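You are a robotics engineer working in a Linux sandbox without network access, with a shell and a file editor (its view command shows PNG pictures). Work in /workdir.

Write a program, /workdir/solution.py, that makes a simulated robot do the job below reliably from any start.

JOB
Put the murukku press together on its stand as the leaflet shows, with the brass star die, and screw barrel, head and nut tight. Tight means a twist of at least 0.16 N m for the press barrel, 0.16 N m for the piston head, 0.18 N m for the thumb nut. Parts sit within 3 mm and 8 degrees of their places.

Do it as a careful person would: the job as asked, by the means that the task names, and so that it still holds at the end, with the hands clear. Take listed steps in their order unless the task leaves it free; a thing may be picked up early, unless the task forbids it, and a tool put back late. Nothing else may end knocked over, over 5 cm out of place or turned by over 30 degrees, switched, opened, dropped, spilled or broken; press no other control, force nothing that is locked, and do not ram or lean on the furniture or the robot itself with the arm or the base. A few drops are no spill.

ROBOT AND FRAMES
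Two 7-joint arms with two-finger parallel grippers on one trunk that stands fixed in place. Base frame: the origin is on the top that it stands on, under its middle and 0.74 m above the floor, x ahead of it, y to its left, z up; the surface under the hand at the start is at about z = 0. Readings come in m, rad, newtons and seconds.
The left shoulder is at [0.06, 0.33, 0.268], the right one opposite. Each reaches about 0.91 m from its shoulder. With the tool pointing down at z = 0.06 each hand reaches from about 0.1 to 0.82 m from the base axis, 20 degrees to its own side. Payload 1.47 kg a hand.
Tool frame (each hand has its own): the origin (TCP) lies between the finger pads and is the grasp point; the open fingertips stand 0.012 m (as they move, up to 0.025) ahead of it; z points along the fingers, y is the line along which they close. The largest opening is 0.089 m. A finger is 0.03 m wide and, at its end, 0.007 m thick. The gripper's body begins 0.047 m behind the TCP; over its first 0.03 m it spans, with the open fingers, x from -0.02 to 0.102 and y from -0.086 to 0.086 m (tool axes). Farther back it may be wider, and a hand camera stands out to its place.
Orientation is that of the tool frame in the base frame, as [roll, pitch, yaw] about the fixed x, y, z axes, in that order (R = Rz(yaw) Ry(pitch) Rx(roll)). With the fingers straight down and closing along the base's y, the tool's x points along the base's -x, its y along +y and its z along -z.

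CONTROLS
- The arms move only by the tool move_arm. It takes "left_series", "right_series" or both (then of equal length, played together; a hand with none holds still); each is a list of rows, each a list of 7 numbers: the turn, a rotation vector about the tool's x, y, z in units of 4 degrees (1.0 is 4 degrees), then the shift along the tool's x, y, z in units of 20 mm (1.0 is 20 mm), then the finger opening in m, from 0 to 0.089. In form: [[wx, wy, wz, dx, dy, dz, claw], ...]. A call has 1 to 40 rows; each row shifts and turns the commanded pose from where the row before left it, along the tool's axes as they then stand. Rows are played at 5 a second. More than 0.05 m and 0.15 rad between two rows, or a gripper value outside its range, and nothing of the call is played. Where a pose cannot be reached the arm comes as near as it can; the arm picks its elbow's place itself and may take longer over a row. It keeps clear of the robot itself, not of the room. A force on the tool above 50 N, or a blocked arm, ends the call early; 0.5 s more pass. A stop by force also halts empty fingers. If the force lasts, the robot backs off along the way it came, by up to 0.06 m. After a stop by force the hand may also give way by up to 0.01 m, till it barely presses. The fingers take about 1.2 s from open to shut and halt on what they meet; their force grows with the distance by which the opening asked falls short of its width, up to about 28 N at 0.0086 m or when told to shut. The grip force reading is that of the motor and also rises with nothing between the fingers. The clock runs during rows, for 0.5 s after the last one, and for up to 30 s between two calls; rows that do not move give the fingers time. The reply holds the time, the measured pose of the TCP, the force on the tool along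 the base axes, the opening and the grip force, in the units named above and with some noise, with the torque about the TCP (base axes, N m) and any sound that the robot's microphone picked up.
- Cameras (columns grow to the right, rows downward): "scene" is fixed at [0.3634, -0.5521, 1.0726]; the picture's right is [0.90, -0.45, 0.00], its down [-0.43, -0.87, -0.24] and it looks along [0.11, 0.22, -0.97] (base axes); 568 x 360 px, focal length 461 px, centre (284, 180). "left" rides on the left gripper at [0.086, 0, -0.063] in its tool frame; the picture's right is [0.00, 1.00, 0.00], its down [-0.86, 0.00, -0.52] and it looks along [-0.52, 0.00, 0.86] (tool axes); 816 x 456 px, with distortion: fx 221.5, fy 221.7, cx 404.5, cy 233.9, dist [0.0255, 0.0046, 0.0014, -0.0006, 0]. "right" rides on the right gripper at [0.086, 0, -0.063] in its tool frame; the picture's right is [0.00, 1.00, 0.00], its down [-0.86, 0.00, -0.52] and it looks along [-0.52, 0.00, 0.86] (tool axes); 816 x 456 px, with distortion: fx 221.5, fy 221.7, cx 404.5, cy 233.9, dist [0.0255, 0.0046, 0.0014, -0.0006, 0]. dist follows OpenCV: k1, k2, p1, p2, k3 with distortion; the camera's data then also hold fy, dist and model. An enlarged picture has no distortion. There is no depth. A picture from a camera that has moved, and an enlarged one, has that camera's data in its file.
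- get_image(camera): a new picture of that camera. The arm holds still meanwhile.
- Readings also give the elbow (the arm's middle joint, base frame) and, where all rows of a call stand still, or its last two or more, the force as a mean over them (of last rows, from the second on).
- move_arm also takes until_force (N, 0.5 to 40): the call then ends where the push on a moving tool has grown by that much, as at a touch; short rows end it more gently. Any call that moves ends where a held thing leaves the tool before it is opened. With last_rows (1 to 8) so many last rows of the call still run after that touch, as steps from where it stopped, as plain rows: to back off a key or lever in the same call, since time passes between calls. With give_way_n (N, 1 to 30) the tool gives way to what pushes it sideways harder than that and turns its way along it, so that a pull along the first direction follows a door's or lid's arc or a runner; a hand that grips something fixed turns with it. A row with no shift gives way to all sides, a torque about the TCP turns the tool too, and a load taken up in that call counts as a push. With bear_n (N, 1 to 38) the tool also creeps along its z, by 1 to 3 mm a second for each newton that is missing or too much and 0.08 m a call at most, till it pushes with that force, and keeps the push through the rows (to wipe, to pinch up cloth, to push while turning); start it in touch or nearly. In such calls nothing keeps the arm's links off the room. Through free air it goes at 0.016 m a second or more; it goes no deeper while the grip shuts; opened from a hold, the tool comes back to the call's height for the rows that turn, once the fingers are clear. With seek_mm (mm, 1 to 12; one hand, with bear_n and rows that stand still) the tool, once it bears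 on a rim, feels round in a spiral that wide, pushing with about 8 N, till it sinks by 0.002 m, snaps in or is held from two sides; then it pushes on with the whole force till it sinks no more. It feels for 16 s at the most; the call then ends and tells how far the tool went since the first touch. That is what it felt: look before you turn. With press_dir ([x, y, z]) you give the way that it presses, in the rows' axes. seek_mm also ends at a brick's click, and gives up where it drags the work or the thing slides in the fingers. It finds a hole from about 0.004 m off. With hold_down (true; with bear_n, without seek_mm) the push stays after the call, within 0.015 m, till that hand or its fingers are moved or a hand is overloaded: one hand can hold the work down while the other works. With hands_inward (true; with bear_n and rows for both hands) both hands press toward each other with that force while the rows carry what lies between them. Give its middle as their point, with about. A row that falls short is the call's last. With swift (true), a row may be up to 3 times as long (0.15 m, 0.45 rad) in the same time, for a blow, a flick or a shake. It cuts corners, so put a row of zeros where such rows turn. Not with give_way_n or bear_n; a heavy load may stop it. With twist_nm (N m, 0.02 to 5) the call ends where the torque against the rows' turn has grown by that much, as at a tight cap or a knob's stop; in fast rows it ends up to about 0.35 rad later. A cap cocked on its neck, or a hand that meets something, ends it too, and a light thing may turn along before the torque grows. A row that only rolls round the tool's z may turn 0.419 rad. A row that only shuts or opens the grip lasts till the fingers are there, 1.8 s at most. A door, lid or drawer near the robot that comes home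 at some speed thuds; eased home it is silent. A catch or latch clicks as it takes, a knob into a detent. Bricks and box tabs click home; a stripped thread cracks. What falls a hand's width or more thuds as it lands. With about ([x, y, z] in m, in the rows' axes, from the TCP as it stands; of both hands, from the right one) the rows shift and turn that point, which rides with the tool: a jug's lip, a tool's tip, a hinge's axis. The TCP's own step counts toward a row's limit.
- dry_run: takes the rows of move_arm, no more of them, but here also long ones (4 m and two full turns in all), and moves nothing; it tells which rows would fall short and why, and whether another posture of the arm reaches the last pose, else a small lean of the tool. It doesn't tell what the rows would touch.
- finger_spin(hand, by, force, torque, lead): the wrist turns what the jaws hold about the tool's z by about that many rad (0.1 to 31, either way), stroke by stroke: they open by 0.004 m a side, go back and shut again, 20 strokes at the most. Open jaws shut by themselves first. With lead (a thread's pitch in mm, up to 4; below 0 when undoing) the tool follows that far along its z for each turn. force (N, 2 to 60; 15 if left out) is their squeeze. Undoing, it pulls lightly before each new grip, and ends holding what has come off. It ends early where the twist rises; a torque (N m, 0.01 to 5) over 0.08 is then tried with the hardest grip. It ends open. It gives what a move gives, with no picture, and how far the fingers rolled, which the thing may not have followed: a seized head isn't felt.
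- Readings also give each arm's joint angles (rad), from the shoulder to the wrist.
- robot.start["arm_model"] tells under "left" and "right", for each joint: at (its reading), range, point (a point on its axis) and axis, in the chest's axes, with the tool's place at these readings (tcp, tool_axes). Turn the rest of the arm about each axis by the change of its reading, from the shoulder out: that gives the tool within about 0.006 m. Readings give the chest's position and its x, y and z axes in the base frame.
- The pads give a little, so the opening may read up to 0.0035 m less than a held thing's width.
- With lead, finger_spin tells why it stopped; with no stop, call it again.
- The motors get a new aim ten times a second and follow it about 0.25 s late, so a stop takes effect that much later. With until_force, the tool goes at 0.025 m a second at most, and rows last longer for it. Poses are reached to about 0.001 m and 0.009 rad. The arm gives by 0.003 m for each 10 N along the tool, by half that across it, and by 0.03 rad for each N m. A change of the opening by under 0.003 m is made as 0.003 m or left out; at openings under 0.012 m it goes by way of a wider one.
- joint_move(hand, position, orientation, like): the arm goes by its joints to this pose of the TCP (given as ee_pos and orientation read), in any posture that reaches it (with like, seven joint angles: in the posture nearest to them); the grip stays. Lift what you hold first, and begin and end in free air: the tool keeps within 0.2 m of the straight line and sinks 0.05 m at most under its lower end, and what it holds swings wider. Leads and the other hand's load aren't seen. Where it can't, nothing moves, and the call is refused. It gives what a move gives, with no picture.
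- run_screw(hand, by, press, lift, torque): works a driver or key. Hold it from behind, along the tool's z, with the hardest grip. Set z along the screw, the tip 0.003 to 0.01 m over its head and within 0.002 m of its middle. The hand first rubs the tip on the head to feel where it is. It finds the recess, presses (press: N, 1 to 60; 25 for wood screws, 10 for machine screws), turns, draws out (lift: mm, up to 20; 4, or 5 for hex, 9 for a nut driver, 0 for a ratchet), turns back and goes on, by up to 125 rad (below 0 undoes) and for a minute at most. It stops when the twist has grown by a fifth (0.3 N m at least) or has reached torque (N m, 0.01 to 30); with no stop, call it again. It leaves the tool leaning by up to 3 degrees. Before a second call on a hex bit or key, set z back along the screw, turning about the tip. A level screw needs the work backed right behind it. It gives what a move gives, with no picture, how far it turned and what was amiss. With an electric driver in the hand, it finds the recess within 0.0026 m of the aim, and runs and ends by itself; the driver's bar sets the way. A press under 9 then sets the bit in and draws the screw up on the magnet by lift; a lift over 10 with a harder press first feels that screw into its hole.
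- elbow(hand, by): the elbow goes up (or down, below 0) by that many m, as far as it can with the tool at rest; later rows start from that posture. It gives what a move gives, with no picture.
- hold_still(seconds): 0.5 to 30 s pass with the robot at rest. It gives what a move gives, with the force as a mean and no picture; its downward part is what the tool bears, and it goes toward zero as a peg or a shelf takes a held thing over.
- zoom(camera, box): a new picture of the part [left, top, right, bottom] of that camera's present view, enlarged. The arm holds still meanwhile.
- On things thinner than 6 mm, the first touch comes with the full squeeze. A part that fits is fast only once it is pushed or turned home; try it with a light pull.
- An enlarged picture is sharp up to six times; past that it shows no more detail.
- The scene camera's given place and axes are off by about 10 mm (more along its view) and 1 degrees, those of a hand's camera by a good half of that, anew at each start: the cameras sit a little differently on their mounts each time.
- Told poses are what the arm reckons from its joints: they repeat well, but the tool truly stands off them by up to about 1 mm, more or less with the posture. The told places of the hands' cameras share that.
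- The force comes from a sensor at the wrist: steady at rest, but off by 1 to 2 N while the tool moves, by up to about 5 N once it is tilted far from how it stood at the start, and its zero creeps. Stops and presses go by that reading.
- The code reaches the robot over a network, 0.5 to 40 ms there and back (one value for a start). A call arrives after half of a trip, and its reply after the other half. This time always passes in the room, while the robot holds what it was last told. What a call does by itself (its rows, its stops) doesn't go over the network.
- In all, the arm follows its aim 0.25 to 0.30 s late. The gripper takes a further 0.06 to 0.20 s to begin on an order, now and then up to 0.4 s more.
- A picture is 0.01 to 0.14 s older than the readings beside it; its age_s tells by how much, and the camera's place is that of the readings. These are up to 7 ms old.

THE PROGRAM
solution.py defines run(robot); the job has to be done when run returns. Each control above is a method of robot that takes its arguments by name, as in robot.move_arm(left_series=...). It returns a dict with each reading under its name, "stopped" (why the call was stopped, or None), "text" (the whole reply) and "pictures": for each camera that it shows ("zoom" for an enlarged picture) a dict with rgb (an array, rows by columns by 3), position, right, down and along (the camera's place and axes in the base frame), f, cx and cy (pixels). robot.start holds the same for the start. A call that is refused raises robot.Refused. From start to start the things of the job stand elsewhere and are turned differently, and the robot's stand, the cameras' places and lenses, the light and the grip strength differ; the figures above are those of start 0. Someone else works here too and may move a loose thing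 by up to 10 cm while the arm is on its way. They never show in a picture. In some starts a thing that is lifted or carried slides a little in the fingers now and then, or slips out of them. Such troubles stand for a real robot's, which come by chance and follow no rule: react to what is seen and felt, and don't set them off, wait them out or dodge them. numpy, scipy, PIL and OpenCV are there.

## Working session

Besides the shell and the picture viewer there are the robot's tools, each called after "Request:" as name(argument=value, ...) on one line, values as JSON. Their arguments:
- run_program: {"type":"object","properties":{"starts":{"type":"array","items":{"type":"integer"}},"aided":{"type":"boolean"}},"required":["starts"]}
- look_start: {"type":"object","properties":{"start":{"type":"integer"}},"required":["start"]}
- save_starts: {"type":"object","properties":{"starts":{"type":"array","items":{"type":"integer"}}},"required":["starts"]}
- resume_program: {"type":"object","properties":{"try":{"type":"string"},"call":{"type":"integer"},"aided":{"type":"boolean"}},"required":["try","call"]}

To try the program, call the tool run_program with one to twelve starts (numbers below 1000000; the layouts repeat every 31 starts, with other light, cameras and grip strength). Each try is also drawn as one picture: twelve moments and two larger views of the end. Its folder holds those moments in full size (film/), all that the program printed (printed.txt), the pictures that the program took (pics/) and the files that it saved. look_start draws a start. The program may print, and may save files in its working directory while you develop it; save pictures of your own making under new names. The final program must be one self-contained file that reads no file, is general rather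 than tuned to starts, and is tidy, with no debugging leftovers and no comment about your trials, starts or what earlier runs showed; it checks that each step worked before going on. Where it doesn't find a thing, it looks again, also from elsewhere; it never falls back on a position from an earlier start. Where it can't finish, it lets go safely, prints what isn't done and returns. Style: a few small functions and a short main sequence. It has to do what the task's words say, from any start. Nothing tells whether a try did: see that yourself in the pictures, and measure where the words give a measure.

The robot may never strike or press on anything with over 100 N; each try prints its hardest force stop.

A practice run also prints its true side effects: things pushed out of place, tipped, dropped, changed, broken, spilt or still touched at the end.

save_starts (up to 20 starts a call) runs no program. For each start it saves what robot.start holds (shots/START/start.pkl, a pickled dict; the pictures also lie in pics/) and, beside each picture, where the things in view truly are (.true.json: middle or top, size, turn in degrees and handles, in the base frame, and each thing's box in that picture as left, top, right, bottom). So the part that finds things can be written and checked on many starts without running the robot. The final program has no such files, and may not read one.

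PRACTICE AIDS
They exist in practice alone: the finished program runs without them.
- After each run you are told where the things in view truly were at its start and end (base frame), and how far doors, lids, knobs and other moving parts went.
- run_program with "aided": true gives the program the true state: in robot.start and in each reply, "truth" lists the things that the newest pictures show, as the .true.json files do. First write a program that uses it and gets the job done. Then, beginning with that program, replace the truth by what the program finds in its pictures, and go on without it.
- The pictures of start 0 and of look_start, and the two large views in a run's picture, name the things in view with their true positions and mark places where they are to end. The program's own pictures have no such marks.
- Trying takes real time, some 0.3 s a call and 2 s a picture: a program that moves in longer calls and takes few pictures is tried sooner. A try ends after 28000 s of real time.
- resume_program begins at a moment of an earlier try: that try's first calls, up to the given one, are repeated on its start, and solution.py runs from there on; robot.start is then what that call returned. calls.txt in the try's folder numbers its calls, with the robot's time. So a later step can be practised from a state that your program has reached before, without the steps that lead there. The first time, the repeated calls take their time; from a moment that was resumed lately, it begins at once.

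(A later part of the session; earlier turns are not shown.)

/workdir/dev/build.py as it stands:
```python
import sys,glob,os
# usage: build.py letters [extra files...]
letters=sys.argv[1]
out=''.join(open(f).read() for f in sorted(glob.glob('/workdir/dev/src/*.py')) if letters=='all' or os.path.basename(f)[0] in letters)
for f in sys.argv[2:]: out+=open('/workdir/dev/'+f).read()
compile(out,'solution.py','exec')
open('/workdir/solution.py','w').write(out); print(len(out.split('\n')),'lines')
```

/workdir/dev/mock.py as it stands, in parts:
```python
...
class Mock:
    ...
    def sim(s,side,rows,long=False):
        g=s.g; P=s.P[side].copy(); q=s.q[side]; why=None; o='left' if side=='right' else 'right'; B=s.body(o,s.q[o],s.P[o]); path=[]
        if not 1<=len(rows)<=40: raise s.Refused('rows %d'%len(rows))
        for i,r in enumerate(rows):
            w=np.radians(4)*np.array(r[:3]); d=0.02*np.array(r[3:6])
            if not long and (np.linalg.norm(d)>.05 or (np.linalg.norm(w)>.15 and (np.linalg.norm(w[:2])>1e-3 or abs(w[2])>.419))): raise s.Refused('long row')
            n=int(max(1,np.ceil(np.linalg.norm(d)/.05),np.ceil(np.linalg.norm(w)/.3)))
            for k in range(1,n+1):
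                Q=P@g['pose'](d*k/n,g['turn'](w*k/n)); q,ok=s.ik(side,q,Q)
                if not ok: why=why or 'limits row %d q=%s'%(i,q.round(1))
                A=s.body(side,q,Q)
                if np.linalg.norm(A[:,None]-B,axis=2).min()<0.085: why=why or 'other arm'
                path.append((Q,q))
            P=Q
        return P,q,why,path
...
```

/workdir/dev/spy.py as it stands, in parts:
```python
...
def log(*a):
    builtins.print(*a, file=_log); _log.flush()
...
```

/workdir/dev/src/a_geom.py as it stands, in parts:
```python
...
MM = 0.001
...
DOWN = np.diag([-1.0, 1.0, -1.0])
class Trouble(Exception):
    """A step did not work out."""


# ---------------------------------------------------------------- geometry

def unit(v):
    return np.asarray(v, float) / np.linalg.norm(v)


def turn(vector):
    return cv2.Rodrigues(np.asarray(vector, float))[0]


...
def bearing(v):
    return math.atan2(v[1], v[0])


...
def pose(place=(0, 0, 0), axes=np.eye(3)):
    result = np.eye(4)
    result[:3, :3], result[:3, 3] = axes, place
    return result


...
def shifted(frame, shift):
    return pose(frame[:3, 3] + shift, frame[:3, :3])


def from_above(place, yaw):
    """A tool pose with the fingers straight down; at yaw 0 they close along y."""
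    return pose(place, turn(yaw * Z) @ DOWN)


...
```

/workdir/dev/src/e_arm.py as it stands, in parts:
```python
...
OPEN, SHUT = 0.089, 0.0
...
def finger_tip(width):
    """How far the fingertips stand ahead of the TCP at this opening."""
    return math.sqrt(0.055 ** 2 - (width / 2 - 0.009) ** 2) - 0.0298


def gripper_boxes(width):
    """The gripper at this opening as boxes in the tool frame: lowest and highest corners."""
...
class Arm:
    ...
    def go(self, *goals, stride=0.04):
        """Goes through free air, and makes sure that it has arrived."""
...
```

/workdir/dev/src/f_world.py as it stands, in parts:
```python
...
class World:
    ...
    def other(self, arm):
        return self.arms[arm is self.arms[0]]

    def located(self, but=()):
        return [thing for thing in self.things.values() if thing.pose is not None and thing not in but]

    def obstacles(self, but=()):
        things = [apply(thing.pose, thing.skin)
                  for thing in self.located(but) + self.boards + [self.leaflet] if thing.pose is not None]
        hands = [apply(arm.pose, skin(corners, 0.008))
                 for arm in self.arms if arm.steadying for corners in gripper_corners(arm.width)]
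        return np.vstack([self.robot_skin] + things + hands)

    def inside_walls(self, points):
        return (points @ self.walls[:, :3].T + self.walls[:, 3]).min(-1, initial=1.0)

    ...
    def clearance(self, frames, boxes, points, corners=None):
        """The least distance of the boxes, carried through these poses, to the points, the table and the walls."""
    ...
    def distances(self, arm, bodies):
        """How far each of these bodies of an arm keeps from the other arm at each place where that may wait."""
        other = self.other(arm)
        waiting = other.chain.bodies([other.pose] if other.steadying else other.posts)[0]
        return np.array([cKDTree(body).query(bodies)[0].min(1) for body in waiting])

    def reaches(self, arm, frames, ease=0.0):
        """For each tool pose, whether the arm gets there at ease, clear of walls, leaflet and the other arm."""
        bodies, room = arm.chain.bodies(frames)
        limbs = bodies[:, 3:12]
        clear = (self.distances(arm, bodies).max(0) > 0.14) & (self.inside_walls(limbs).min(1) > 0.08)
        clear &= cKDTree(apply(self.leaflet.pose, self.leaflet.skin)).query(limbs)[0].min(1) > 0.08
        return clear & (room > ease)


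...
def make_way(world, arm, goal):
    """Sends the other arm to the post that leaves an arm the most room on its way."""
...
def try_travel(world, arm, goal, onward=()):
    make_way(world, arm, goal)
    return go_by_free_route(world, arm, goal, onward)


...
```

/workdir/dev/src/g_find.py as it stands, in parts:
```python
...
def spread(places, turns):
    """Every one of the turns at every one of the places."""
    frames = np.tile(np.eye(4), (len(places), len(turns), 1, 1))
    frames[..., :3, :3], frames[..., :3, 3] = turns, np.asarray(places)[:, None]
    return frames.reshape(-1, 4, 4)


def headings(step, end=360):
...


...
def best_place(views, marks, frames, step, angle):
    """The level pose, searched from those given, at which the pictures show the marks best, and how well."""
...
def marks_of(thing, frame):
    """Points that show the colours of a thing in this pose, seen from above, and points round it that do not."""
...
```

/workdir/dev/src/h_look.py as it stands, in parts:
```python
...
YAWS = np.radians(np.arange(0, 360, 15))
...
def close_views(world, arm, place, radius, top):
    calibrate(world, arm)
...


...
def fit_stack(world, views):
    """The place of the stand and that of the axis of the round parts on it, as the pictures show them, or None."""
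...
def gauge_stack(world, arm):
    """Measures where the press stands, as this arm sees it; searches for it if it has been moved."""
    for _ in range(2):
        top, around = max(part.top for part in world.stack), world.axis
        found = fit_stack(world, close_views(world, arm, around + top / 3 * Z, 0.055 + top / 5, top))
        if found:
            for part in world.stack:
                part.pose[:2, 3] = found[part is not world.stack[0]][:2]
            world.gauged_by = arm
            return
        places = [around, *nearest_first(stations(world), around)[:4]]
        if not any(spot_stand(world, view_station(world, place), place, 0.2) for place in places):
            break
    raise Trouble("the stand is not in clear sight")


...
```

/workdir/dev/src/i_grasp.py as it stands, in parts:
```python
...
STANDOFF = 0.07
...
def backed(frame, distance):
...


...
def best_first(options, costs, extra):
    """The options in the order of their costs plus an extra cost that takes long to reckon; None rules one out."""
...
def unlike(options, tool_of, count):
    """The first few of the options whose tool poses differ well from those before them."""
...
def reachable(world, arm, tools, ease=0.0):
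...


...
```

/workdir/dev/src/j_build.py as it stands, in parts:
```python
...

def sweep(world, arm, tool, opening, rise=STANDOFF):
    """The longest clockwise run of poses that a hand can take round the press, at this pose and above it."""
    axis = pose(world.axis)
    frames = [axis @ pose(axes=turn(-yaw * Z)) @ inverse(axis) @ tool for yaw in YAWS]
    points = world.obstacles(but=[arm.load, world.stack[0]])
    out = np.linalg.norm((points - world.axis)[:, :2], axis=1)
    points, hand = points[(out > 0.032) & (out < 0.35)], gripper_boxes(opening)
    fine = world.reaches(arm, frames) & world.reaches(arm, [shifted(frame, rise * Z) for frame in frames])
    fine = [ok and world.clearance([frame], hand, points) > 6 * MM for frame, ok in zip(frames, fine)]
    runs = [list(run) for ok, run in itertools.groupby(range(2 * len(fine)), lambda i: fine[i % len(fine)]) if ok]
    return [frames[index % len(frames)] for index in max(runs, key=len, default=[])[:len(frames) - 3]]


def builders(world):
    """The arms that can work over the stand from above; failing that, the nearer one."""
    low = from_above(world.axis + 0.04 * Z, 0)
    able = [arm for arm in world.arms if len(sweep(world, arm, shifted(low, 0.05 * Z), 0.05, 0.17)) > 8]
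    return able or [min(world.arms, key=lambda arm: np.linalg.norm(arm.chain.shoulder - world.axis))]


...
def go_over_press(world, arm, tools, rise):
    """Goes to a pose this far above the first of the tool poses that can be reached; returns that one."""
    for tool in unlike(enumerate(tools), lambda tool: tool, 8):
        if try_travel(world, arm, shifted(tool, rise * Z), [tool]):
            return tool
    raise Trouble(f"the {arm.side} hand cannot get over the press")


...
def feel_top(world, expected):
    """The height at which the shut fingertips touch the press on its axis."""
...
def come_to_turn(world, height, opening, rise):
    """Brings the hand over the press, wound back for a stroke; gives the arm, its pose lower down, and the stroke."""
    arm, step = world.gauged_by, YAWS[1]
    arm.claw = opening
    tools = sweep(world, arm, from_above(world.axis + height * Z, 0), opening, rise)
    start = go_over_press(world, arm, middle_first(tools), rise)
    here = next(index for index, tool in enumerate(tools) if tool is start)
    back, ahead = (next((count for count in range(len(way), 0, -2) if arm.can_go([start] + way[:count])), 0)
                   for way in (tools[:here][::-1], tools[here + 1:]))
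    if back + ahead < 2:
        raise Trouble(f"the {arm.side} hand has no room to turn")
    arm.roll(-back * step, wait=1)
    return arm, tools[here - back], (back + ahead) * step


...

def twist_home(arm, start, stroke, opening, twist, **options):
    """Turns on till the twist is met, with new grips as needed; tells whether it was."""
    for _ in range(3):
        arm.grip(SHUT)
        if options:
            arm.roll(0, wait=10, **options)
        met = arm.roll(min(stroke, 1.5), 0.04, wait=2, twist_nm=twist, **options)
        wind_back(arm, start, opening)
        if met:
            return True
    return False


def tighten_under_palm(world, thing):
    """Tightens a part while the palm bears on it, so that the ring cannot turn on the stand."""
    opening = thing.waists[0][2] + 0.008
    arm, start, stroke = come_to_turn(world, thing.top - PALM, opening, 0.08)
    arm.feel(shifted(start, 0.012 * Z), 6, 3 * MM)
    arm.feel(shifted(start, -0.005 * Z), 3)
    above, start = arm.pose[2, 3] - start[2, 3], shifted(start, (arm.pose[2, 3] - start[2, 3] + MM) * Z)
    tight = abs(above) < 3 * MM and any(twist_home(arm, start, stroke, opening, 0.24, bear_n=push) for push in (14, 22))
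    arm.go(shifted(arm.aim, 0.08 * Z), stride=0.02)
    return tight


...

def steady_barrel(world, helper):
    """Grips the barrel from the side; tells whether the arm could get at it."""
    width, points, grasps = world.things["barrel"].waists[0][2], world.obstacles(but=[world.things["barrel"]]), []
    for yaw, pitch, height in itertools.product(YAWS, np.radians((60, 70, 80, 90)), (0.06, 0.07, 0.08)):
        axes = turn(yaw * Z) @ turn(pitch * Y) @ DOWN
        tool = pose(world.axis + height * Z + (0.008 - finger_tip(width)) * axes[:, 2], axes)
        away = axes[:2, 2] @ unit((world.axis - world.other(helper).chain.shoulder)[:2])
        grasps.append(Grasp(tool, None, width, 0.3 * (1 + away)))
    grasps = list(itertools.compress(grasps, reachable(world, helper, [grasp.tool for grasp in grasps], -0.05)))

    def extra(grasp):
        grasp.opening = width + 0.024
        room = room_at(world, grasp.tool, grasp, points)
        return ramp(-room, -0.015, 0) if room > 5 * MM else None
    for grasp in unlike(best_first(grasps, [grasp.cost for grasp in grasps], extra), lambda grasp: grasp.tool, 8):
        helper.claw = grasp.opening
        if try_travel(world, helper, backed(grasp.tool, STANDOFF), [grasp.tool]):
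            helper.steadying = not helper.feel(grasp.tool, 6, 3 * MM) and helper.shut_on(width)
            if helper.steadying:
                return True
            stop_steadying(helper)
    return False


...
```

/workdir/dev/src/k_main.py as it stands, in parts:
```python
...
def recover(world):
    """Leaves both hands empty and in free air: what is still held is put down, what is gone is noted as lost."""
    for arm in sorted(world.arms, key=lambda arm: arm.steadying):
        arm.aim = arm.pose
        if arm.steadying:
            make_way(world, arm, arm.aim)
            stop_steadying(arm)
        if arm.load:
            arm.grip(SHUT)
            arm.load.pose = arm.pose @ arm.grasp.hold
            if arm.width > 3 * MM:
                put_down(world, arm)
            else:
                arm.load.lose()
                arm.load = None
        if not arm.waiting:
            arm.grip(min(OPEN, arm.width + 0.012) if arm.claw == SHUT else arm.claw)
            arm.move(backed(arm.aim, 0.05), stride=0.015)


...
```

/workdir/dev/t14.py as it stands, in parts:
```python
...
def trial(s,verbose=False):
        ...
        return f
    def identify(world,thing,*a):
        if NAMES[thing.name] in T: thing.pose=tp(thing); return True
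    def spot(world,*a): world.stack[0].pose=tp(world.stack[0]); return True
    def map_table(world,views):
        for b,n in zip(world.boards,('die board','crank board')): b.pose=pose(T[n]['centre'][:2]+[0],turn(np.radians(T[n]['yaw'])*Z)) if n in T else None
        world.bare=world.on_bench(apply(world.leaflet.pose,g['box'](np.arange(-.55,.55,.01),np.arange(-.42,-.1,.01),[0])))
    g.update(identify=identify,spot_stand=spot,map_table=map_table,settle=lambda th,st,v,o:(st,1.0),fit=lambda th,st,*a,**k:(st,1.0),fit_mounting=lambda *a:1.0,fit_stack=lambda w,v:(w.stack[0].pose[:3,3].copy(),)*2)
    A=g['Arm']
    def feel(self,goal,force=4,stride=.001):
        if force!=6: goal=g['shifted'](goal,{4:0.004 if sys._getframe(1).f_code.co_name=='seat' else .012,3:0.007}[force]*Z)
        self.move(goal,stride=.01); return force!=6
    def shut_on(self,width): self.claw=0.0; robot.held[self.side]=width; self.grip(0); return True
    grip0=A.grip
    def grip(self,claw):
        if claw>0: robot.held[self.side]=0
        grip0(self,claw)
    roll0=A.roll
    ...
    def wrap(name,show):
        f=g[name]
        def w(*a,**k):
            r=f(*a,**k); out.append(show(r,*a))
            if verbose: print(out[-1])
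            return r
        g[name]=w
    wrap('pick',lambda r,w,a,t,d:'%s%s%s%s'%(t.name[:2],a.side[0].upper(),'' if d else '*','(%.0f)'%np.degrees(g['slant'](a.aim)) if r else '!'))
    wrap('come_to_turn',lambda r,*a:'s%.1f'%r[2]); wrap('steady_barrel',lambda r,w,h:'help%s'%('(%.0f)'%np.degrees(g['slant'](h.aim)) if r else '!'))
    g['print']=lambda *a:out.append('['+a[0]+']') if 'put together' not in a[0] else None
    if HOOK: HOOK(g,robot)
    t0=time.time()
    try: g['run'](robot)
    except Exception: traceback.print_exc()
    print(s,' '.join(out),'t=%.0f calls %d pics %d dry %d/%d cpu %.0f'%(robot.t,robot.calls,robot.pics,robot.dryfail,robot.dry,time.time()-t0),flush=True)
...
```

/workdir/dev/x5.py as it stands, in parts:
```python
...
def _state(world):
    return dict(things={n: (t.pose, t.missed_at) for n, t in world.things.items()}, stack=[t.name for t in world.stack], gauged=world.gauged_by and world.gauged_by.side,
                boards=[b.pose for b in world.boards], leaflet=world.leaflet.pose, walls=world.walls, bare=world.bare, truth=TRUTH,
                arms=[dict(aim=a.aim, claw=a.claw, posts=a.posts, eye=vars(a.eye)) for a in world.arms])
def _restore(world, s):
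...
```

```bash
cd /workdir; python - <<'E'
import sys; sys.path.insert(0,'/workdir/dev'); from ed import *
sub('j_build.py','''def sweep(world, arm, tool, opening, rise=STANDOFF):''','''def sweep(world, arm, tool, opening, rise, ignoring=()):''',
'but=[arm.load, world.stack[0]])','but=[arm.load, world.stack[0], *ignoring])',
'''    low = from_above(world.axis + 0.04 * Z, 0)
    able = [arm for arm in world.arms if len(sweep(world, arm, shifted(low, 0.05 * Z), 0.05, 0.17)) > 8]
''','''    tool = from_above(world.axis + 0.07 * Z, 0)
    able = [arm for arm in world.arms if len(sweep(world, arm, tool, 0.05, 0.19, world.located())) > 8]
''','''def twist_home(arm, start, stroke, opening, twist, **options):
    """Turns on till the twist is met, with new grips as needed; tells whether it was."""
    for _ in range(3):
''','''def twist_home(arm, start, stroke, opening, angle, twist, **options):
    """Turns on, by this angle at the most, till the twist is met; tells whether it was."""
    for _ in range(math.ceil(angle / min(stroke, 1.5))):
''','any(twist_home(arm, start, stroke, opening, 0.24, bear_n=push) for push in (14, 22))','any(twist_home(arm, start, stroke, opening, 2.5, 0.24, bear_n=push) for push in (14, 22))')
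cut('j_build.py','def steady_barrel',None,'''def blocking_poses(world, helper):
    """Poses in which shut fingers stand in the path of the crank's knob, each with the knob's way to them."""
    builder, knob, options = world.other(helper), bearing(world.things["crank"].pose[:3, 0]), []
    for yaw, pitch in itertools.product(YAWS, np.radians((-80, -65, -50, 65, 80))):
        axes = turn(yaw * Z) @ turn(pitch * Y) @ DOWN
        out = -unit(axes[:, 2] * (1, 1, 0))
        tool = pose(world.axis + 0.053 * out + 0.165 * Z - finger_tip(SHUT) * axes[:, 2], axes)
        way = (knob - bearing(out)) % math.tau
        crowding = 1 + out @ unit((builder.chain.shoulder - world.axis) * (1, 1, 0))
        options.append((tool, way, 0.08 * way + 0.5 * crowding + abs(abs(pitch) - 1.2) + 0.3 * (pitch > 0)))
    options = list(itertools.compress(options, reachable(world, helper, [option[0] for option in options])))
    points, hand = world.obstacles(), gripper_boxes(SHUT)

    def extra(option):
        return 0 if world.clearance([backed(option[0], back) for back in (0, 0.03, STANDOFF)], hand, points) > 0.01 else None
    return unlike(best_first(options, [option[2] for option in options], extra), lambda option: option[0], 8)


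def stop_steadying(world, helper):
    helper.steadying = False
    make_way(world, helper, helper.aim)
    helper.go(backed(helper.aim, STANDOFF), stride=0.015)


def tighten_nut(world, nut):
    """Tightens the nut while the other hand blocks the crank, so that the press cannot turn along."""
    if abs(feel_top(world, nut.top) - nut.top) > 2.5 * MM:
        return False
    (_, waist, width, depth), helper = nut.waists[0], world.other(world.gauged_by)
    height, opening = nut.pose[2, 3] + waist - depth + finger_tip(width), width + 0.012
    gauge_stack(world, world.gauged_by)
    for tool, way, _ in blocking_poses(world, helper):
        helper.claw = SHUT
        if try_travel(world, helper, backed(tool, STANDOFF), [tool]):
            helper.steadying, tight = True, None
            if not helper.feel(tool, 3, 3 * MM) and (turning := come_to_turn(world, height, opening, 0.04)):
                arm, start, stroke = turning
                tight = not arm.feel(start, 6, 3 * MM) and any(
                    twist_home(arm, start, stroke, opening, way + 1.5, twist) for twist in (0.25, 0.21))
                arm.go(shifted(arm.aim, 0.04 * Z), stride=0.02)
            stop_steadying(world, helper)
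            if tight is not None:
                return tight
    return False
''')
sub('j_build.py','''            helper.steadying, tight = True, None
            if not helper.feel(tool, 3, 3 * MM) and (turning := come_to_turn(world, height, opening, 0.04)):
                arm, start, stroke = turning
                tight = not arm.feel(start, 6, 3 * MM) and any(
                    twist_home(arm, start, stroke, opening, way + 1.5, twist) for twist in (0.25, 0.21))
                arm.go(shifted(arm.aim, 0.04 * Z), stride=0.02)
            stop_steadying(world, helper)
            if tight is not None:
                return tight
    return False
''','''            helper.steadying = True
            try:
                if helper.feel(tool, 3, 3 * MM):
                    continue
                arm, start, stroke = come_to_turn(world, height, opening, 0.04)
                tight = not arm.feel(start, 6, 3 * MM) and any(
                    twist_home(arm, start, stroke, opening, way + 1.5, twist) for twist in (0.25, 0.21))
                arm.go(shifted(arm.aim, 0.04 * Z), stride=0.02)
                return tight
            except NoRoom:
                continue
            finally:
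                stop_steadying(world, helper)
    return False
''','raise Trouble(f"the {arm.side} hand has no room to turn")','raise NoRoom(f"the {arm.side} hand has no room to turn")','raise Trouble(f"the {arm.side} hand cannot get over the press")','raise NoRoom(f"the {arm.side} hand cannot get over the press")')
sub('a_geom.py','''    """A step did not work out."""
''','''    """A step did not work out."""


class NoRoom(Trouble):
    """A hand cannot get to where it is needed."""
''')
sub('k_main.py','''        if arm.steadying:
            make_way(world, arm, arm.aim)
            stop_steadying(arm)
''','','sorted(world.arms, key=lambda arm: arm.steadying)','world.arms')
sub('f_world.py','''        clear = (self.distances(arm, bodies).max(0) > 0.14) & (self.inside_walls(limbs).min(1) > 0.08)
''','''        clear = self.distances(arm, bodies).max(0) > (0.1 if self.other(arm).steadying else 0.14)
        clear &= self.inside_walls(limbs).min(1) > 0.08
''')
sub('h_look.py','''        found = fit_stack(world, close_views(world, arm, around + top / 3 * Z, 0.055 + top / 5, top))
        if found:
''','''        views = close_views(world, arm, around + top / 2 * Z, 0.055 + top / 4, top)
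        if crank in world.stack:
            crank.pose = best_place(views, marks_of(crank, np.eye(4)), spread([crank.pose[:3, 3]], headings(10)), 0, 10)[0]
        if found := fit_stack(world, views):
''','''    for _ in range(2):
        top, around''','''    crank = world.things["crank"]
    for _ in range(2):
        top, around''')
sub('/workdir/dev/t14.py',"wrap('steady_barrel',lambda r,w,h:'help%s'%('(%.0f)'%np.degrees(g['slant'](h.aim)) if r else '!'))","wrap('stop_steadying',lambda r,w,h:'help(%.0f%s)'%(np.degrees(g['slant'](h.aim)),'u' if h.aim[2,0]>0 else 'd'))",
"    A=g['Arm']\n","    A=g['Arm']; bp=g['best_place']; g['best_place']=lambda v,m,f,st,an:(f[0],1) if st==0 else bp(v,m,f,st,an)\n",
"if force!=6: goal","if stride==0.003: force=6\n        if force!=6: goal")
sub('/workdir/dev/x5.py',"'steady_barrel', ","'stop_steadying', ")
E
(python dev/t14.py 28 2 1 > /tmp/a.txt 2>&1 &  python dev/t14.py 14 3 0 > /tmp/b.txt 2>&1; wait); cat /tmp/a.txt /tmp/b.txt; python dev/build.py all spy.py x5.py
```

```text
Still running in the background as job /tmp/bash_jobs.1000/7812e7287314 (pid 4258).
```

```bash
cat /tmp/a.txt /tmp/b.txt | cut -c1-600; ps aux | grep t14 | head -3
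```

```text
28 riR(0) stR(0) baL*(40) baR(0) s5.2 s5.2 heR*(34) heR(0) s5.2 s5.2 crR*(0) crR(0) waR(0) nuR(0) s5.2 help(65d) help(50d) help(65u) help(65d) help(65d) help(50d) help(65u) help(50d) [Setback: the nut does not come tight.] s5.2 help(65d) help(50d) help(65u) help(65d) help(65d) help(50d) help(65u) help(50d) [Setback: the nut does not come tight.] s5.2 help(65d) help(50d) help(65u) help(65d) help(65d) help(50d) help(65u) help(50d) [Setback: the nut does not come tight.] s5.2 help(65d) help(50d) help(65u) help(65d) help(65d) help(50d) help(65u) help(50d) [Setback: the nut does not come tight.] s5
2 riL(0) stL(15) baL*(30) baR(0) s5.2 s3.4 heR*(37) heL(0) s5.2 s5.2 crL(0) waR(10) nuL(0) s5.2 help(65d) help(80d) help(80d) help(50d) help(65u) help(65d) help(50d) [Setback: the nut does not come tight.] s5.2 help(65d) help(80d) help(80d) help(50d) help(65u) help(65d) help(50d) [Setback: the nut does not come tight.] s5.2 help(65d) help(80d) help(80d) help(50d) help(65u) help(65d) help(50d) [Setback: the nut does not come tight.] s5.2 help(65d) help(80d) help(80d) help(50d) help(65u) help(65d) help(50d) [Setback: the nut does not come tight.] s5.2 help(65d) help(80d) help(80d) help(50d) help
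14 riR*(5) riR(0) stR(5) baL*(50) baR(0) s5.2 s4.2 heR*(34) heL(0) s5.2 s5.2 crR(0) waR(15) nuR(0) s5.2 help(65d) help(65d) help(80d) help(50d) help(65u) help(65u) help(80u) [Setback: the nut does not come tight.] s5.2 help(65d) help(65d) help(80d) help(50d) help(65u) help(65u) help(80u) [Setback: the nut does not come tight.] s5.2 help(65d) help(65d) help(80d) help(50d) help(65u) help(65u) help(80u) [Setback: the nut does not come tight.] s5.2 help(65d) help(65d) help(80d) help(50d) help(65u) help(65u) help(80u) [Setback: the nut does not come tight.] s5.2 help(65d) help(65d) help(80d) help(5
3 riL*(11) riL(0) stL(0) baL*(40) baR(0) s5.2 s5.2 heR*(34) heR(0) s5.2 s5.2 crL(0) waL(0) nuR(0) s5.2 help(65d) help(65d) help(80d) help(80d) help(50d) help(80d) help(50d) help(65u) [Setback: the nut does not come tight.] s5.2 help(65d) help(65d) help(80d) help(80d) help(50d) help(80d) help(50d) help(65u) [Setback: the nut does not come tight.] s5.2 help(65d) help(65d) help(80d) help(80d) help(50d) help(80d) help(50d) help(65u) [Setback: the nut does not come tight.] s5.2 help(65d) help(65d) help(80d) help(80d) help(50d) help(80d) help(50d) help(65u) [Setback: the nut does not come tight.] s5
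agent     4376  0.0  0.0   4320  2648 ?        S    16:11   0:00 grep t14
```

```bash
cd /workdir; pkill -f t14.py; sleep 1; sed -i 's/<0.085: why/<0.06: why/' dev/mock.py; python dev/build.py all spy.py x5.py
```

```text
1874 lines
```

Request:
run_program(starts=[28,2,3,1], aided=true)

```text
start 28: the program ran to its end; ended at 10 s after 5 calls; force stops 0; side effects: none; picture: runs/026_start28/film.png
truly, at the start (base frame, m): press stand middle [0.416, -0.15, 0.011], turned -102.0 degrees; die ring middle [0.297, 0.003, 0.02], turned -178.0 degrees; star die middle [0.152, 0.039, 0.022], turned -53.0 degrees; crank middle [0.741, -0.429, 0.023], turned -155.0 degrees; washer middle [0.636, -0.41, 0.023], turned -45.0 degrees; press barrel middle [0.265, 0.115, 0.037], turned -125.0 degrees; piston head middle [0.591, -0.251, 0.04], turned 43.0 degrees; thumb nut middle [0.645, -0.331, 0.019], turned -148.0 degrees; murukku press leaflet middle [0.57, 0.046, 0.133], turned -44.0 degrees; crank board middle [0.633, -0.329, 0.011], turned -45.0 degrees; ribbon die middle [0.2, -0.025, 0.022], turned -53.0 degrees; die board middle [0.192, 0.069, 0.011], turned -53.0 degrees
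truly, at the end (base frame, m): press stand middle [0.416, -0.15, 0.011], turned -102.0 degrees; die ring middle [0.297, 0.003, 0.02], turned -178.0 degrees; star die middle [0.152, 0.039, 0.022], turned -53.0 degrees; crank middle [0.741, -0.429, 0.023], turned -155.0 degrees; washer middle [0.636, -0.41, 0.023], turned -45.0 degrees; press barrel middle [0.265, 0.115, 0.037], turned -125.0 degrees; piston head middle [0.591, -0.251, 0.04], turned 43.0 degrees; thumb nut middle [0.645, -0.331, 0.019], turned -148.0 degrees; sev die middle [0.104, 0.102, 0.022], turned -53.0 degrees; ribbon die middle [0.2, -0.025, 0.022], turned -53.0 degrees; die board middle [0.192, 0.069, 0.011], turned -53.0 degrees
                               ~~~~~~~~~~~~^^^^^^^^^^^^^^
  File "solution.py", line 1045, in view_station
    return look_round(world, best_viewer(world, place, 0.27), place, 0.19, (0.27, 0.27))
  File "solution.py", line 1000, in look_round
    views.append(arm.zoom(place, radius))
                 ~~~~~~~~^^^^^^^^^^^^^^^
  File "solution.py", line 1796, in call
    load=self.load and self.load.name, hold=self.hold, truth={k: dict(v) for k, v in TRUTH.items()}))
                                            ^^^^^^^^^
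AttributeError: 'Arm' object has no attribute 'hold'. Did you mean: 'holds'?

start 2: the program ran to its end; ended at 9 s after 5 calls; force stops 0; side effects: none; picture: runs/026_start2/film.png
truly, at the start (base frame, m): press stand middle [0.173, -0.045, 0.011], turned 48.0 degrees; die ring middle [0.325, 0.302, 0.02], turned 24.0 degrees; star die middle [0.236, 0.347, 0.022], turned -87.0 degrees; crank middle [0.241, -0.268, 0.035], turned 167.0 degrees; washer middle [0.26, -0.34, 0.023], turned -90.0 degrees; press barrel middle [0.349, 0.43, 0.037], turned -86.0 degrees; piston head middle [0.371, -0.266, 0.04], turned -105.0 degrees; thumb nut middle [0.307, -0.182, 0.019], turned 168.0 degrees; murukku press leaflet middle [0.534, -0.014, 0.133], turned -91.0 degrees; ribbon die middle [0.24, 0.267, 0.022], turned -87.0 degrees; die board middle [0.286, 0.35, 0.011], turned -87.0 degrees
truly, at the end (base frame, m): press stand middle [0.173, -0.045, 0.011], turned 48.0 degrees; die ring middle [0.325, 0.302, 0.02], turned 24.0 degrees; star die middle [0.236, 0.347, 0.022], turned -87.0 degrees; crank middle [0.241, -0.268, 0.035], turned 167.0 degrees; washer middle [0.26, -0.34, 0.023], turned -90.0 degrees; press barrel middle [0.349, 0.43, 0.037], turned -86.0 degrees; piston head middle [0.371, -0.266, 0.04], turned -105.0 degrees; thumb nut middle [0.307, -0.182, 0.019], turned 168.0 degrees; sev die middle [0.233, 0.427, 0.022], turned -87.0 degrees; die board middle [0.286, 0.35, 0.011], turned -87.0 degrees; ribbon die middle [0.24, 0.267, 0.022], turned -87.0 degrees
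                               ~~~~~~~~~~~~^^^^^^^^^^^^^^
  File "solution.py", line 1045, in view_station
    return look_round(world, best_viewer(world, place, 0.27), place, 0.19, (0.27, 0.27))
  File "solution.py", line 1000, in look_round
    views.append(arm.zoom(place, radius))
                 ~~~~~~~~^^^^^^^^^^^^^^^
  File "solution.py", line 1796, in call
    load=self.load and self.load.name, hold=self.hold, truth={k: dict(v) for k, v in TRUTH.items()}))
                                            ^^^^^^^^^
AttributeError: 'Arm' object has no attribute 'hold'. Did you mean: 'holds'?

start 3: the program ran to its end; ended at 9 s after 5 calls; force stops 0; side effects: none; picture: runs/026_start3/film.png
truly, at the start (base frame, m): press stand middle [0.329, 0.222, 0.011], turned -137.0 degrees; die ring middle [0.457, 0.6, 0.016], turned -116.0 degrees; star die middle [0.315, 0.47, 0.022], turned -90.0 degrees; crank middle [0.32, -0.065, 0.035], turned 167.0 degrees; washer middle [0.245, -0.113, 0.023], turned -105.0 degrees; press barrel middle [0.39, 0.484, 0.037], turned 56.0 degrees; piston head middle [0.346, -0.183, 0.038], turned -122.0 degrees; thumb nut middle [0.317, -0.274, 0.007], turned -52.0 degrees; crank board middle [0.314, -0.07, 0.011], turned -105.0 degrees; ribbon die middle [0.315, 0.39, 0.022], turned -90.0 degrees; murukku press leaflet middle [0.58, 0.221, 0.133], turned -90.0 degrees; die board middle [0.365, 0.47, 0.011], turned -90.0 degrees; sev die middle [0.315, 0.55, 0.022], turned -90.0 degrees
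truly, at the end (base frame, m): press stand middle [0.329, 0.222, 0.011], turned -137.0 degrees; die ring middle [0.457, 0.6, 0.016], turned -116.0 degrees; star die middle [0.315, 0.47, 0.022], turned -90.0 degrees; crank middle [0.32, -0.065, 0.035], turned 167.0 degrees; washer middle [0.245, -0.113, 0.023], turned -105.0 degrees; press barrel middle [0.39, 0.484, 0.037], turned 56.0 degrees; piston head middle [0.346, -0.183, 0.038], turned -122.0 degrees; thumb nut middle [0.317, -0.274, 0.007], turned -52.0 degrees; sev die middle [0.315, 0.55, 0.022], turned -90.0 degrees; die board middle [0.365, 0.47, 0.011], turned -90.0 degrees; ribbon die middle [0.315, 0.39, 0.022], turned -90.0 degrees
                               ~~~~~~~~~~~~^^^^^^^^^^^^^^
  File "solution.py", line 1045, in view_station
    return look_round(world, best_viewer(world, place, 0.27), place, 0.19, (0.27, 0.27))
  File "solution.py", line 1000, in look_round
    views.append(arm.zoom(place, radius))
                 ~~~~~~~~^^^^^^^^^^^^^^^
  File "solution.py", line 1796, in call
    load=self.load and self.load.name, hold=self.hold, truth={k: dict(v) for k, v in TRUTH.items()}))
                                            ^^^^^^^^^
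AttributeError: 'Arm' object has no attribute 'hold'. Did you mean: 'holds'?

start 1: the program ran to its end; ended at 9 s after 5 calls; force stops 0; side effects: none; picture: runs/026_start1/film.png
truly, at the start (base frame, m): press stand middle [0.342, 0.236, 0.011], turned 3.0 degrees; die ring middle [0.612, 0.237, 0.02], turned -133.0 degrees; star die middle [0.583, 0.345, 0.022], turned -133.0 degrees; crank middle [0.177, 0.003, 0.035], turned -127.0 degrees; washer middle [0.127, -0.087, 0.023], turned -137.0 degrees; press barrel middle [0.721, 0.255, 0.034], turned -73.0 degrees; piston head middle [0.208, -0.097, 0.04], turned 42.0 degrees; thumb nut middle [0.119, -0.163, 0.013], turned -55.0 degrees; murukku press leaflet middle [0.569, -0.046, 0.133], turned -135.0 degrees; ribbon die middle [0.528, 0.286, 0.022], turned -133.0 degrees; crank board middle [0.209, -0.086, 0.011], turned -137.0 degrees; sev die middle [0.637, 0.404, 0.022], turned -133.0 degrees; die board middle [0.619, 0.311, 0.011], turned -133.0 degrees
truly, at the end (base frame, m): press stand middle [0.342, 0.236, 0.011], turned 3.0 degrees; die ring middle [0.612, 0.237, 0.02], turned -133.0 degrees; star die middle [0.583, 0.345, 0.022], turned -133.0 degrees; crank middle [0.177, 0.003, 0.035], turned -127.0 degrees; washer middle [0.127, -0.087, 0.023], turned -137.0 degrees; press barrel middle [0.721, 0.255, 0.034], turned -73.0 degrees; piston head middle [0.208, -0.097, 0.04], turned 42.0 degrees; thumb nut middle [0.119, -0.163, 0.013], turned -55.0 degrees; sev die middle [0.637, 0.404, 0.022], turned -133.0 degrees; die board middle [0.619, 0.311, 0.011], turned -133.0 degrees; ribbon die middle [0.528, 0.286, 0.022], turned -133.0 degrees
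                               ~~~~~~~~~~~~^^^^^^^^^^^^^^
  File "solution.py", line 1045, in view_station
    return look_round(world, best_viewer(world, place, 0.27), place, 0.19, (0.27, 0.27))
  File "solution.py", line 1000, in look_round
    views.append(arm.zoom(place, radius))
                 ~~~~~~~~^^^^^^^^^^^^^^^
  File "solution.py", line 1796, in call
    load=self.load and self.load.name, hold=self.hold, truth={k: dict(v) for k, v in TRUTH.items()}))
                                            ^^^^^^^^^
AttributeError: 'Arm' object has no attribute 'hold'. Did you mean: 'holds'?
```

```bash
cd /workdir; sed -i 's/hold=self.hold,/hold=self.grasp and self.grasp.hold,/' dev/spy.py; python dev/build.py all spy.py x5.py
```

```text
1874 lines
```

Request:
run_program(starts=[28,2,3], aided=true)

```text
start 28: the program ran to its end; ended at 1122 s after 433 calls; force stops 0; side effects: none; picture: runs/027_start28/film.png
truly, at the start (base frame, m): press stand middle [0.416, -0.15, 0.011], turned -102.0 degrees; die ring middle [0.297, 0.003, 0.02], turned -178.0 degrees; star die middle [0.152, 0.039, 0.022], turned -53.0 degrees; crank middle [0.741, -0.429, 0.023], turned -155.0 degrees; washer middle [0.636, -0.41, 0.023], turned -45.0 degrees; press barrel middle [0.265, 0.115, 0.037], turned -125.0 degrees; piston head middle [0.591, -0.251, 0.04], turned 43.0 degrees; thumb nut middle [0.645, -0.331, 0.019], turned -148.0 degrees; murukku press leaflet middle [0.57, 0.046, 0.133], turned -44.0 degrees; crank board middle [0.633, -0.329, 0.011], turned -45.0 degrees; ribbon die middle [0.2, -0.025, 0.022], turned -53.0 degrees; die board middle [0.192, 0.069, 0.011], turned -53.0 degrees
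truly, at the end (base frame, m): press stand middle [0.417, -0.148, 0.011], turned -103.0 degrees; die ring middle [0.416, -0.148, 0.025], turned 134.0 degrees; crank middle [0.432, -0.177, 0.162], turned -61.0 degrees; washer middle [0.355, -0.305, 0.002], turned 98.0 degrees; press barrel middle [0.416, -0.148, 0.07], turned 84.0 degrees; piston head middle [0.416, -0.148, 0.1], turned 29.0 degrees; thumb nut middle [0.645, -0.331, 0.019], turned -148.0 degrees
Setback: the washer sits askew in the fingers.
Setback: the washer is out of reach.
Setback: the washer is out of reach.
Setback: the washer is out of reach.
Setback: the washer is out of reach.
Setback: the washer is out of reach.
Not done: washer on the stud, nut on the stud, nut tight

start 2: the program ran to its end; ended at 1202 s after 558 calls; force stops 0; side effects: none; picture: runs/027_start2/film.png
truly, at the start (base frame, m): press stand middle [0.173, -0.045, 0.011], turned 48.0 degrees; die ring middle [0.325, 0.302, 0.02], turned 24.0 degrees; star die middle [0.236, 0.347, 0.022], turned -87.0 degrees; crank middle [0.241, -0.268, 0.035], turned 167.0 degrees; washer middle [0.26, -0.34, 0.023], turned -90.0 degrees; press barrel middle [0.349, 0.43, 0.037], turned -86.0 degrees; piston head middle [0.371, -0.266, 0.04], turned -105.0 degrees; thumb nut middle [0.307, -0.182, 0.019], turned 168.0 degrees; murukku press leaflet middle [0.534, -0.014, 0.133], turned -91.0 degrees; ribbon die middle [0.24, 0.267, 0.022], turned -87.0 degrees; die board middle [0.286, 0.35, 0.011], turned -87.0 degrees
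truly, at the end (base frame, m): press stand middle [0.175, -0.045, 0.011], turned 47.0 degrees; die ring middle [0.175, -0.044, 0.025], turned -36.0 degrees; crank middle [0.181, -0.011, 0.162], turned 78.0 degrees; washer middle [0.299, 0.072, 0.002], turned -17.0 degrees; press barrel middle [0.175, -0.044, 0.07], turned 178.0 degrees; piston head middle [0.175, -0.044, 0.1], turned -102.0 degrees; thumb nut middle [0.307, -0.182, 0.019], turned 169.0 degrees
Setback: the washer does not go into its place.
Setback: the washer is out of reach.
Setback: the washer is out of reach.
Setback: the washer is out of reach.
Setback: the washer is out of reach.
Setback: the washer is out of reach.
Not done: washer on the stud, nut on the stud, nut tight

start 3: the program ran to its end; ended at 764 s after 201 calls; force stops 0; side effects: none; picture: runs/027_start3/film.png
truly, at the start (base frame, m): press stand middle [0.329, 0.222, 0.011], turned -137.0 degrees; die ring middle [0.457, 0.6, 0.016], turned -116.0 degrees; star die middle [0.315, 0.47, 0.022], turned -90.0 degrees; crank middle [0.32, -0.065, 0.035], turned 167.0 degrees; washer middle [0.245, -0.113, 0.023], turned -105.0 degrees; press barrel middle [0.39, 0.484, 0.037], turned 56.0 degrees; piston head middle [0.346, -0.183, 0.038], turned -122.0 degrees; thumb nut middle [0.317, -0.274, 0.007], turned -52.0 degrees; crank board middle [0.314, -0.07, 0.011], turned -105.0 degrees; ribbon die middle [0.315, 0.39, 0.022], turned -90.0 degrees; murukku press leaflet middle [0.58, 0.221, 0.133], turned -90.0 degrees; die board middle [0.365, 0.47, 0.011], turned -90.0 degrees; sev die middle [0.315, 0.55, 0.022], turned -90.0 degrees
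truly, at the end (base frame, m): press stand middle [0.329, 0.222, 0.011], turned -137.0 degrees; die ring middle [0.331, 0.222, 0.026], turned -71.0 degrees; star die middle [0.167, 0.186, 0.001], turned -169.0 degrees; crank middle [0.32, -0.065, 0.035], turned 167.0 degrees; washer middle [0.245, -0.113, 0.023], turned -105.0 degrees; press barrel middle [0.391, 0.488, 0.037], turned 74.0 degrees; piston head middle [0.346, -0.183, 0.038], turned -122.0 degrees; thumb nut middle [0.317, -0.274, 0.007], turned -52.0 degrees
Setback: the left arm was stopped: stopped in row 9 (left hand): the held thing left the tool; the commanded pose is now the measured one.
Setback: the star die is out of reach.
Setback: the star die is out of reach.
Setback: the star die is out of reach.
Setback: the star die is out of reach.
Setback: the star die is out of reach.
Not done: star die in the ring, barrel in the ring, barrel tight, head on the barrel, head tight, crank on the square, washer on the stud, nut on the stud, nut tight
```

```bash
cd /workdir; cat > dev/lg.sh <<'E'
#!/bin/bash
# usage: lg.sh run [from-pattern] [to-pattern] [width] ; full call lines
sed -n "/${2:-.}/,/${3:-^END}/p" /workdir/runs/$1*/log.txt | sed 's/ q=\[[^]]*\]//; s/; the commanded pose.*//; s/move_a /mv /; s/  */ /g; s/{.n.: /{/; s/stopped in row \([0-9]*\) ([a-z]* hand):/row\1/; s/ tilt=0.[0-9]//; s/\[ /[/g' | tr -d "'" | grep -v -e ' zoom ' -e ' get_image ' | cut -c1-${4:-220}
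E
cat > dev/sm.sh <<'E'
#!/bin/bash
# usage: sm.sh run [from] [to] [width]; summary lines only
/workdir/dev/lg.sh "$1" "$2" "$3" ${4:-170} | grep -v -e '^ #' -e '^> '
E
chmod +x dev/*.sh; dev/sm.sh 027_start28 . 'Setback: the washer is out'
```

```text
 = fit_mounting 1.00 [-0.0022 -0.0058 -0.0056 0.0022 0.0101 0.0065]
 = identify barrel True [0.2644 0.1152 0.0374] tilt 91.1 true [0.265, 0.115, 0.037] tilt 90 yaw -125.0
 = identify ring True [0.297 0.0033 0.02 ] tilt 0.0 true [0.297, 0.003, 0.02] tilt 0 yaw -178.0
 = identify head True [0.5909 -0.2507 0.0405] tilt 84.0 true [0.591, -0.251, 0.04] tilt 84 yaw 43.0
 = identify star die True [0.1516 0.0393 0.0222] tilt 0.0 true [0.152, 0.039, 0.022] tilt 0 yaw -53.0
 = identify crank True [0.7414 -0.4286 0.023 ] tilt 0.0 true [0.741, -0.429, 0.023] tilt 0 yaw -155.0
 = identify nut True [0.6451 -0.3316 0.019 ] tilt 0.0 true [0.645, -0.331, 0.019] tilt 0 yaw -148.0
 = identify copper die True [0.1998 -0.0245 0.0222] tilt 0.0 true [0.2, -0.025, 0.022] tilt 0 yaw -53.0
 = identify steel die True [0.1034 0.1038 0.0222] tilt 0.0 true [0.104, 0.102, 0.022] tilt 0 yaw -53.0
 = identify washer True [0.6355 -0.409 0.0225] tilt 0.0 true [0.636, -0.41, 0.023] tilt 0 yaw -45.0
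==== STEP 0 ring in the stand call 46 real 86 cpu 28
 = choose_plan ring right True
 fit fit_stack stand 1.00 [0.0002 -0.0001 0. 0. -0. -0.0251]
 = gauge_stack [0.4163 -0.1492 -0. ] stand [0.4163 -0.1492] true [0.416, -0.15, 0.011] tilt 0 yaw -102.0 | true [0.416, -0.15, 0.011] tilt 0 yaw -102.0
 = inspect ring True [0.2973 0.0032 0.02 ] tilt 0.0 true [0.297, 0.003, 0.02] tilt 0 yaw -178.0
 = choose_plan ring right True
 fit last_look ring 0.90 [-0.0016 -0.0003 0. -0. 0. 0.0018]
 fit check_press stand 1.00 [-0.0009 -0. -0. -0. -0. 0.0037]
 fit look_in_hand ring 0.78 [-0.0046 -0.0024 -0.0022 -0.0291 0.0491 0.0002]
 = look_in_hand ring True slid [-0.0046 -0.0024 -0.0022 -0.0291 0.0491 0.0002] [0.4117 -0.1512 0.0534] true [0.415, -0.149, 0.056] tilt 0 yaw 160.0
 = foot_height 0.0173
==== STEP 1 star die in the ring call 75 real 134 cpu 35
 = choose_plan star die right True
 = inspect star die True [0.1523 0.0389 0.0222] tilt 0.0 true [0.152, 0.039, 0.022] tilt 0 yaw -53.0
 = choose_plan star die right True
 fit last_look star die 1.00 [-0.0009 -0.0007 0. -0. 0. 0.0024]
 fit check_press stand 1.00 [-0.0002 -0.0001 -0. 0. -0. 0.0147]
 fit look_in_hand star die 0.85 [-0.0039 -0.0021 -0.0014 -0.0005 0.0053 -0. ]
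 = look_in_hand star die True slid [-0.0039 -0.0021 -0.0014 -0.0005 0.0053 -0. ] [0.4116 -0.1512 0.0653] true [0.414, -0.149, 0.066] tilt 0 yaw -89.0
 = feel_top 0.0233 expected 0.0224
==== STEP 2 barrel in the ring call 105 real 201 cpu 52
 = choose_plan barrel left False
 = fit_mounting 1.00 [-0.0028 0.0004 -0.0052 -0.0062 0.0084 0.0035]
 = inspect barrel True [0.2611 0.1141 0.0376] tilt 89.0 true [0.261, 0.113, 0.037] tilt 90 yaw -152.0
 = choose_plan barrel left False
 fit last_look barrel 0.78 [0.0005 -0.0023 -0. 0. 0. 0.0156]
 fit look_in_hand barrel 1.00 [0.0003 -0.0005 0.0031 -0.016 0.0104 -0.0002]
 = look_in_hand barrel True slid [0.0003 -0.0005 0.0031 -0.016 0.0104 -0.0002] [0.2491 -0.1877 0.0913] true [0.247, -0.188, 0.09] tilt 1 yaw 115.0
 = choose_plan barrel right True
 = inspect barrel True [0.2475 -0.1877 0.0475] tilt 0.0 true [0.248, -0.188, 0.048] tilt 0 yaw 114.0
 = choose_plan barrel right True
 fit last_look barrel 0.82 [-0.0003 0.0001 0. 0. -0. 0.095 ]
 fit check_press stand 0.98 [0.0004 0.0006 -0. 0. 0. -0.0599]
 fit look_in_hand barrel 0.72 [-0.0035 -0.0018 -0.0014 -0.0043 -0.0143 -0.0001]
 fit look_in_hand barrel 0.53 [-0.0144 -0.0082 -0.0027 -0.055 0.089 -0.001 ]
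 fit look_in_hand barrel 0.77 [0.0035 0.0022 -0.0001 -0.0002 -0.0145 0.0022]
 fit look_in_hand barrel 0.38 [-0.0126 -0.0073 -0.0005 0.1022 -0.1815 -0.0012]
 fit look_in_hand barrel 0.63 [0.0182 0.0105 -0.0048 0.0941 -0.1701 0.002 ]
 = look_in_hand barrel True slid [-0.0035 -0.0018 -0.0014 -0.0043 -0.0143 -0.0001] [0.4117 -0.1506 0.1042] true [0.415, -0.149, 0.105] tilt 0 yaw 100.0
 = foot_height 0.0309
==== STEP 3 barrel tight call 169 real 317 cpu 65
==== STEP 4 head on the barrel call 216 real 421 cpu 65
 = choose_plan head right False
 = inspect head True [0.5909 -0.2513 0.0415] tilt 83.6 true [0.591, -0.251, 0.04] tilt 84 yaw 43.0
 = choose_plan head right False
 fit last_look head 0.78 [0.0001 -0.0005 -0. 0. -0. -0.0023]
 fit look_in_hand head 0.96 [-0.0008 -0.0003 -0.0011 0.0276 -0.0586 -0.0003]
 = look_in_hand head True slid [-0.0008 -0.0003 -0.0011 0.0276 -0.0586 -0.0003] [0.3653 -0.3201 0.104 ] true [0.37, -0.318, 0.104] tilt 1 yaw 26.0
 = choose_plan head right True
 = inspect head True [0.3711 -0.3167 0.0655] tilt 0.0 true [0.371, -0.318, 0.065] tilt 0 yaw 26.0
 = choose_plan head right True
 fit last_look head 0.94 [-0.0015 -0.0005 -0. -0. 0. 0.0439]
 fit check_press stand 0.96 [0.001 0.0007 -0. -0. 0. 0.0104]
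 fit look_in_hand head 1.00 [-0.0024 -0.0012 -0.0017 0.0031 -0.0239 -0.0003]
 = look_in_hand head True slid [-0.0024 -0.0012 -0.0017 0.0031 -0.0239 -0.0003] [0.4128 -0.1499 0.2074] true [0.416, -0.149, 0.209] tilt 0 yaw 46.0
 = foot_height 0.0417
==== STEP 5 head tight call 261 real 524 cpu 75
==== STEP 6 crank on the square call 310 real 644 cpu 76
 = choose_plan crank right False
 = inspect crank True [0.7407 -0.4274 0.023 ] tilt 0.0 true [0.741, -0.429, 0.023] tilt 0 yaw -155.0
 = choose_plan crank right False
 fit last_look crank 0.86 [0.0002 0.0004 0. -0. 0. 0.0122]
 fit look_in_hand crank 0.80 [0.0011 0.0001 0.0041 -0.0014 0.0318 -0.0026]
 = look_in_hand crank True slid [0.0011 0.0001 0.0041 -0.0014 0.0318 -0.0026] [0.3432 -0.3343 0.0672] true [0.342, -0.335, 0.064] tilt 0 yaw -150.0
 = choose_plan crank right True
 = inspect crank True [0.3415 -0.3345 0.023 ] tilt 0.0 true [0.341, -0.336, 0.023] tilt 0 yaw -150.0
 = choose_plan crank right True
 fit last_look crank 0.95 [-0.0009 0.0004 -0. 0. -0. 0.0056]
 fit check_press stand 0.96 [-0.0001 0.0023 -0. 0. -0. 0.0048]
 fit look_in_hand crank 0.99 [0.0026 -0.0009 -0.0009 -0.0084 -0.0296 -0.005 ]
 = look_in_hand crank True slid [0.0026 -0.0009 -0.0009 -0.0084 -0.0296 -0.005 ] [0.4492 -0.1592 0.214 ] true [0.448, -0.158, 0.215] tilt 0 yaw -15.0
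 = foot_height 0.1637
 = foot_height 0.1511
 = foot_height 0.1511
 = foot_height 0.1505
 = foot_height 0.1402
 = foot_height 0.1402
==== STEP 7 washer on the stud call 363 real 741 cpu 90
 = choose_plan washer right True
 = inspect washer True [0.6363 -0.4098 0.0225] tilt 0.0 true [0.636, -0.41, 0.023] tilt 0 yaw -45.0
 = choose_plan washer right True
 fit last_look washer 1.00 [-0.001 0.0011 -0. -0. -0. -0.007 ]
 fit check_press stand 1.00 [-0.0001 0.0025 -0. -0. -0. -0.0229]
 fit look_in_hand washer 0.00 [0. 0. 0. 0. 0. 0.]
 fit look_in_hand washer 0.00 [0. 0. 0. 0. 0. 0.]
 fit look_in_hand washer 0.00 [0. 0. 0. 0. 0. 0.]
 fit look_in_hand washer 0.00 [0. 0. 0. 0. 0. 0.]
 fit look_in_hand washer 0.00 [0. 0. 0. 0. 0. 0.]
 = look_in_hand washer False slid [0. 0. 0. 0. 0. 0.] [0.4154 -0.1489 0.1914] true [0.414, -0.147, 0.193] tilt 0 yaw 89.0
PRINT Setback: the washer sits askew in the fingers.
 fit look_in_hand washer 0.96 [0.0013 -0.0013 0.0003 0.0738 0.0737 -0.0006]
 = look_in_hand washer True slid [0.0013 -0.0013 0.0003 0.0738 0.0737 -0.0006] [0.3596 -0.3102 0.0427] true [0.357, -0.308, 0.044] tilt 0 yaw 104.0
 = choose_plan washer right True
 = inspect washer True [0.3549 -0.3048 0.0015] tilt 0.0 true [0.355, -0.305, 0.002] tilt 0 yaw 98.0
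 = choose_plan washer None False
PRINT Setback: the washer is out of reach.
 = choose_plan washer None False
 = inspect washer True [0.355 -0.3048 0.0015] tilt 0.0 true [0.355, -0.305, 0.002] tilt 0 yaw 98.0
 = choose_plan washer None False
PRINT Setback: the washer is out of reach.
 = choose_plan washer None False
 = inspect washer True [0.355 -0.3048 0.0015] tilt 0.0 true [0.355, -0.305, 0.002] tilt 0 yaw 98.0
 = choose_plan washer None False
PRINT Setback: the washer is out of reach.
 = choose_plan washer None False
 = inspect washer True [0.3549 -0.3049 0.0015] tilt 0.0 true [0.355, -0.305, 0.002] tilt 0 yaw 98.0
 = choose_plan washer None False
PRINT Setback: the washer is out of reach.
 = choose_plan washer None False
 = inspect washer True [0.355 -0.3049 0.0015] tilt 0.0 true [0.355, -0.305, 0.002] tilt 0 yaw 98.0
 = choose_plan washer None False
PRINT Setback: the washer is out of reach.
PRINT Not done: washer on the stud, nut on the stud, nut tight
END real 2000 cpu 907
```

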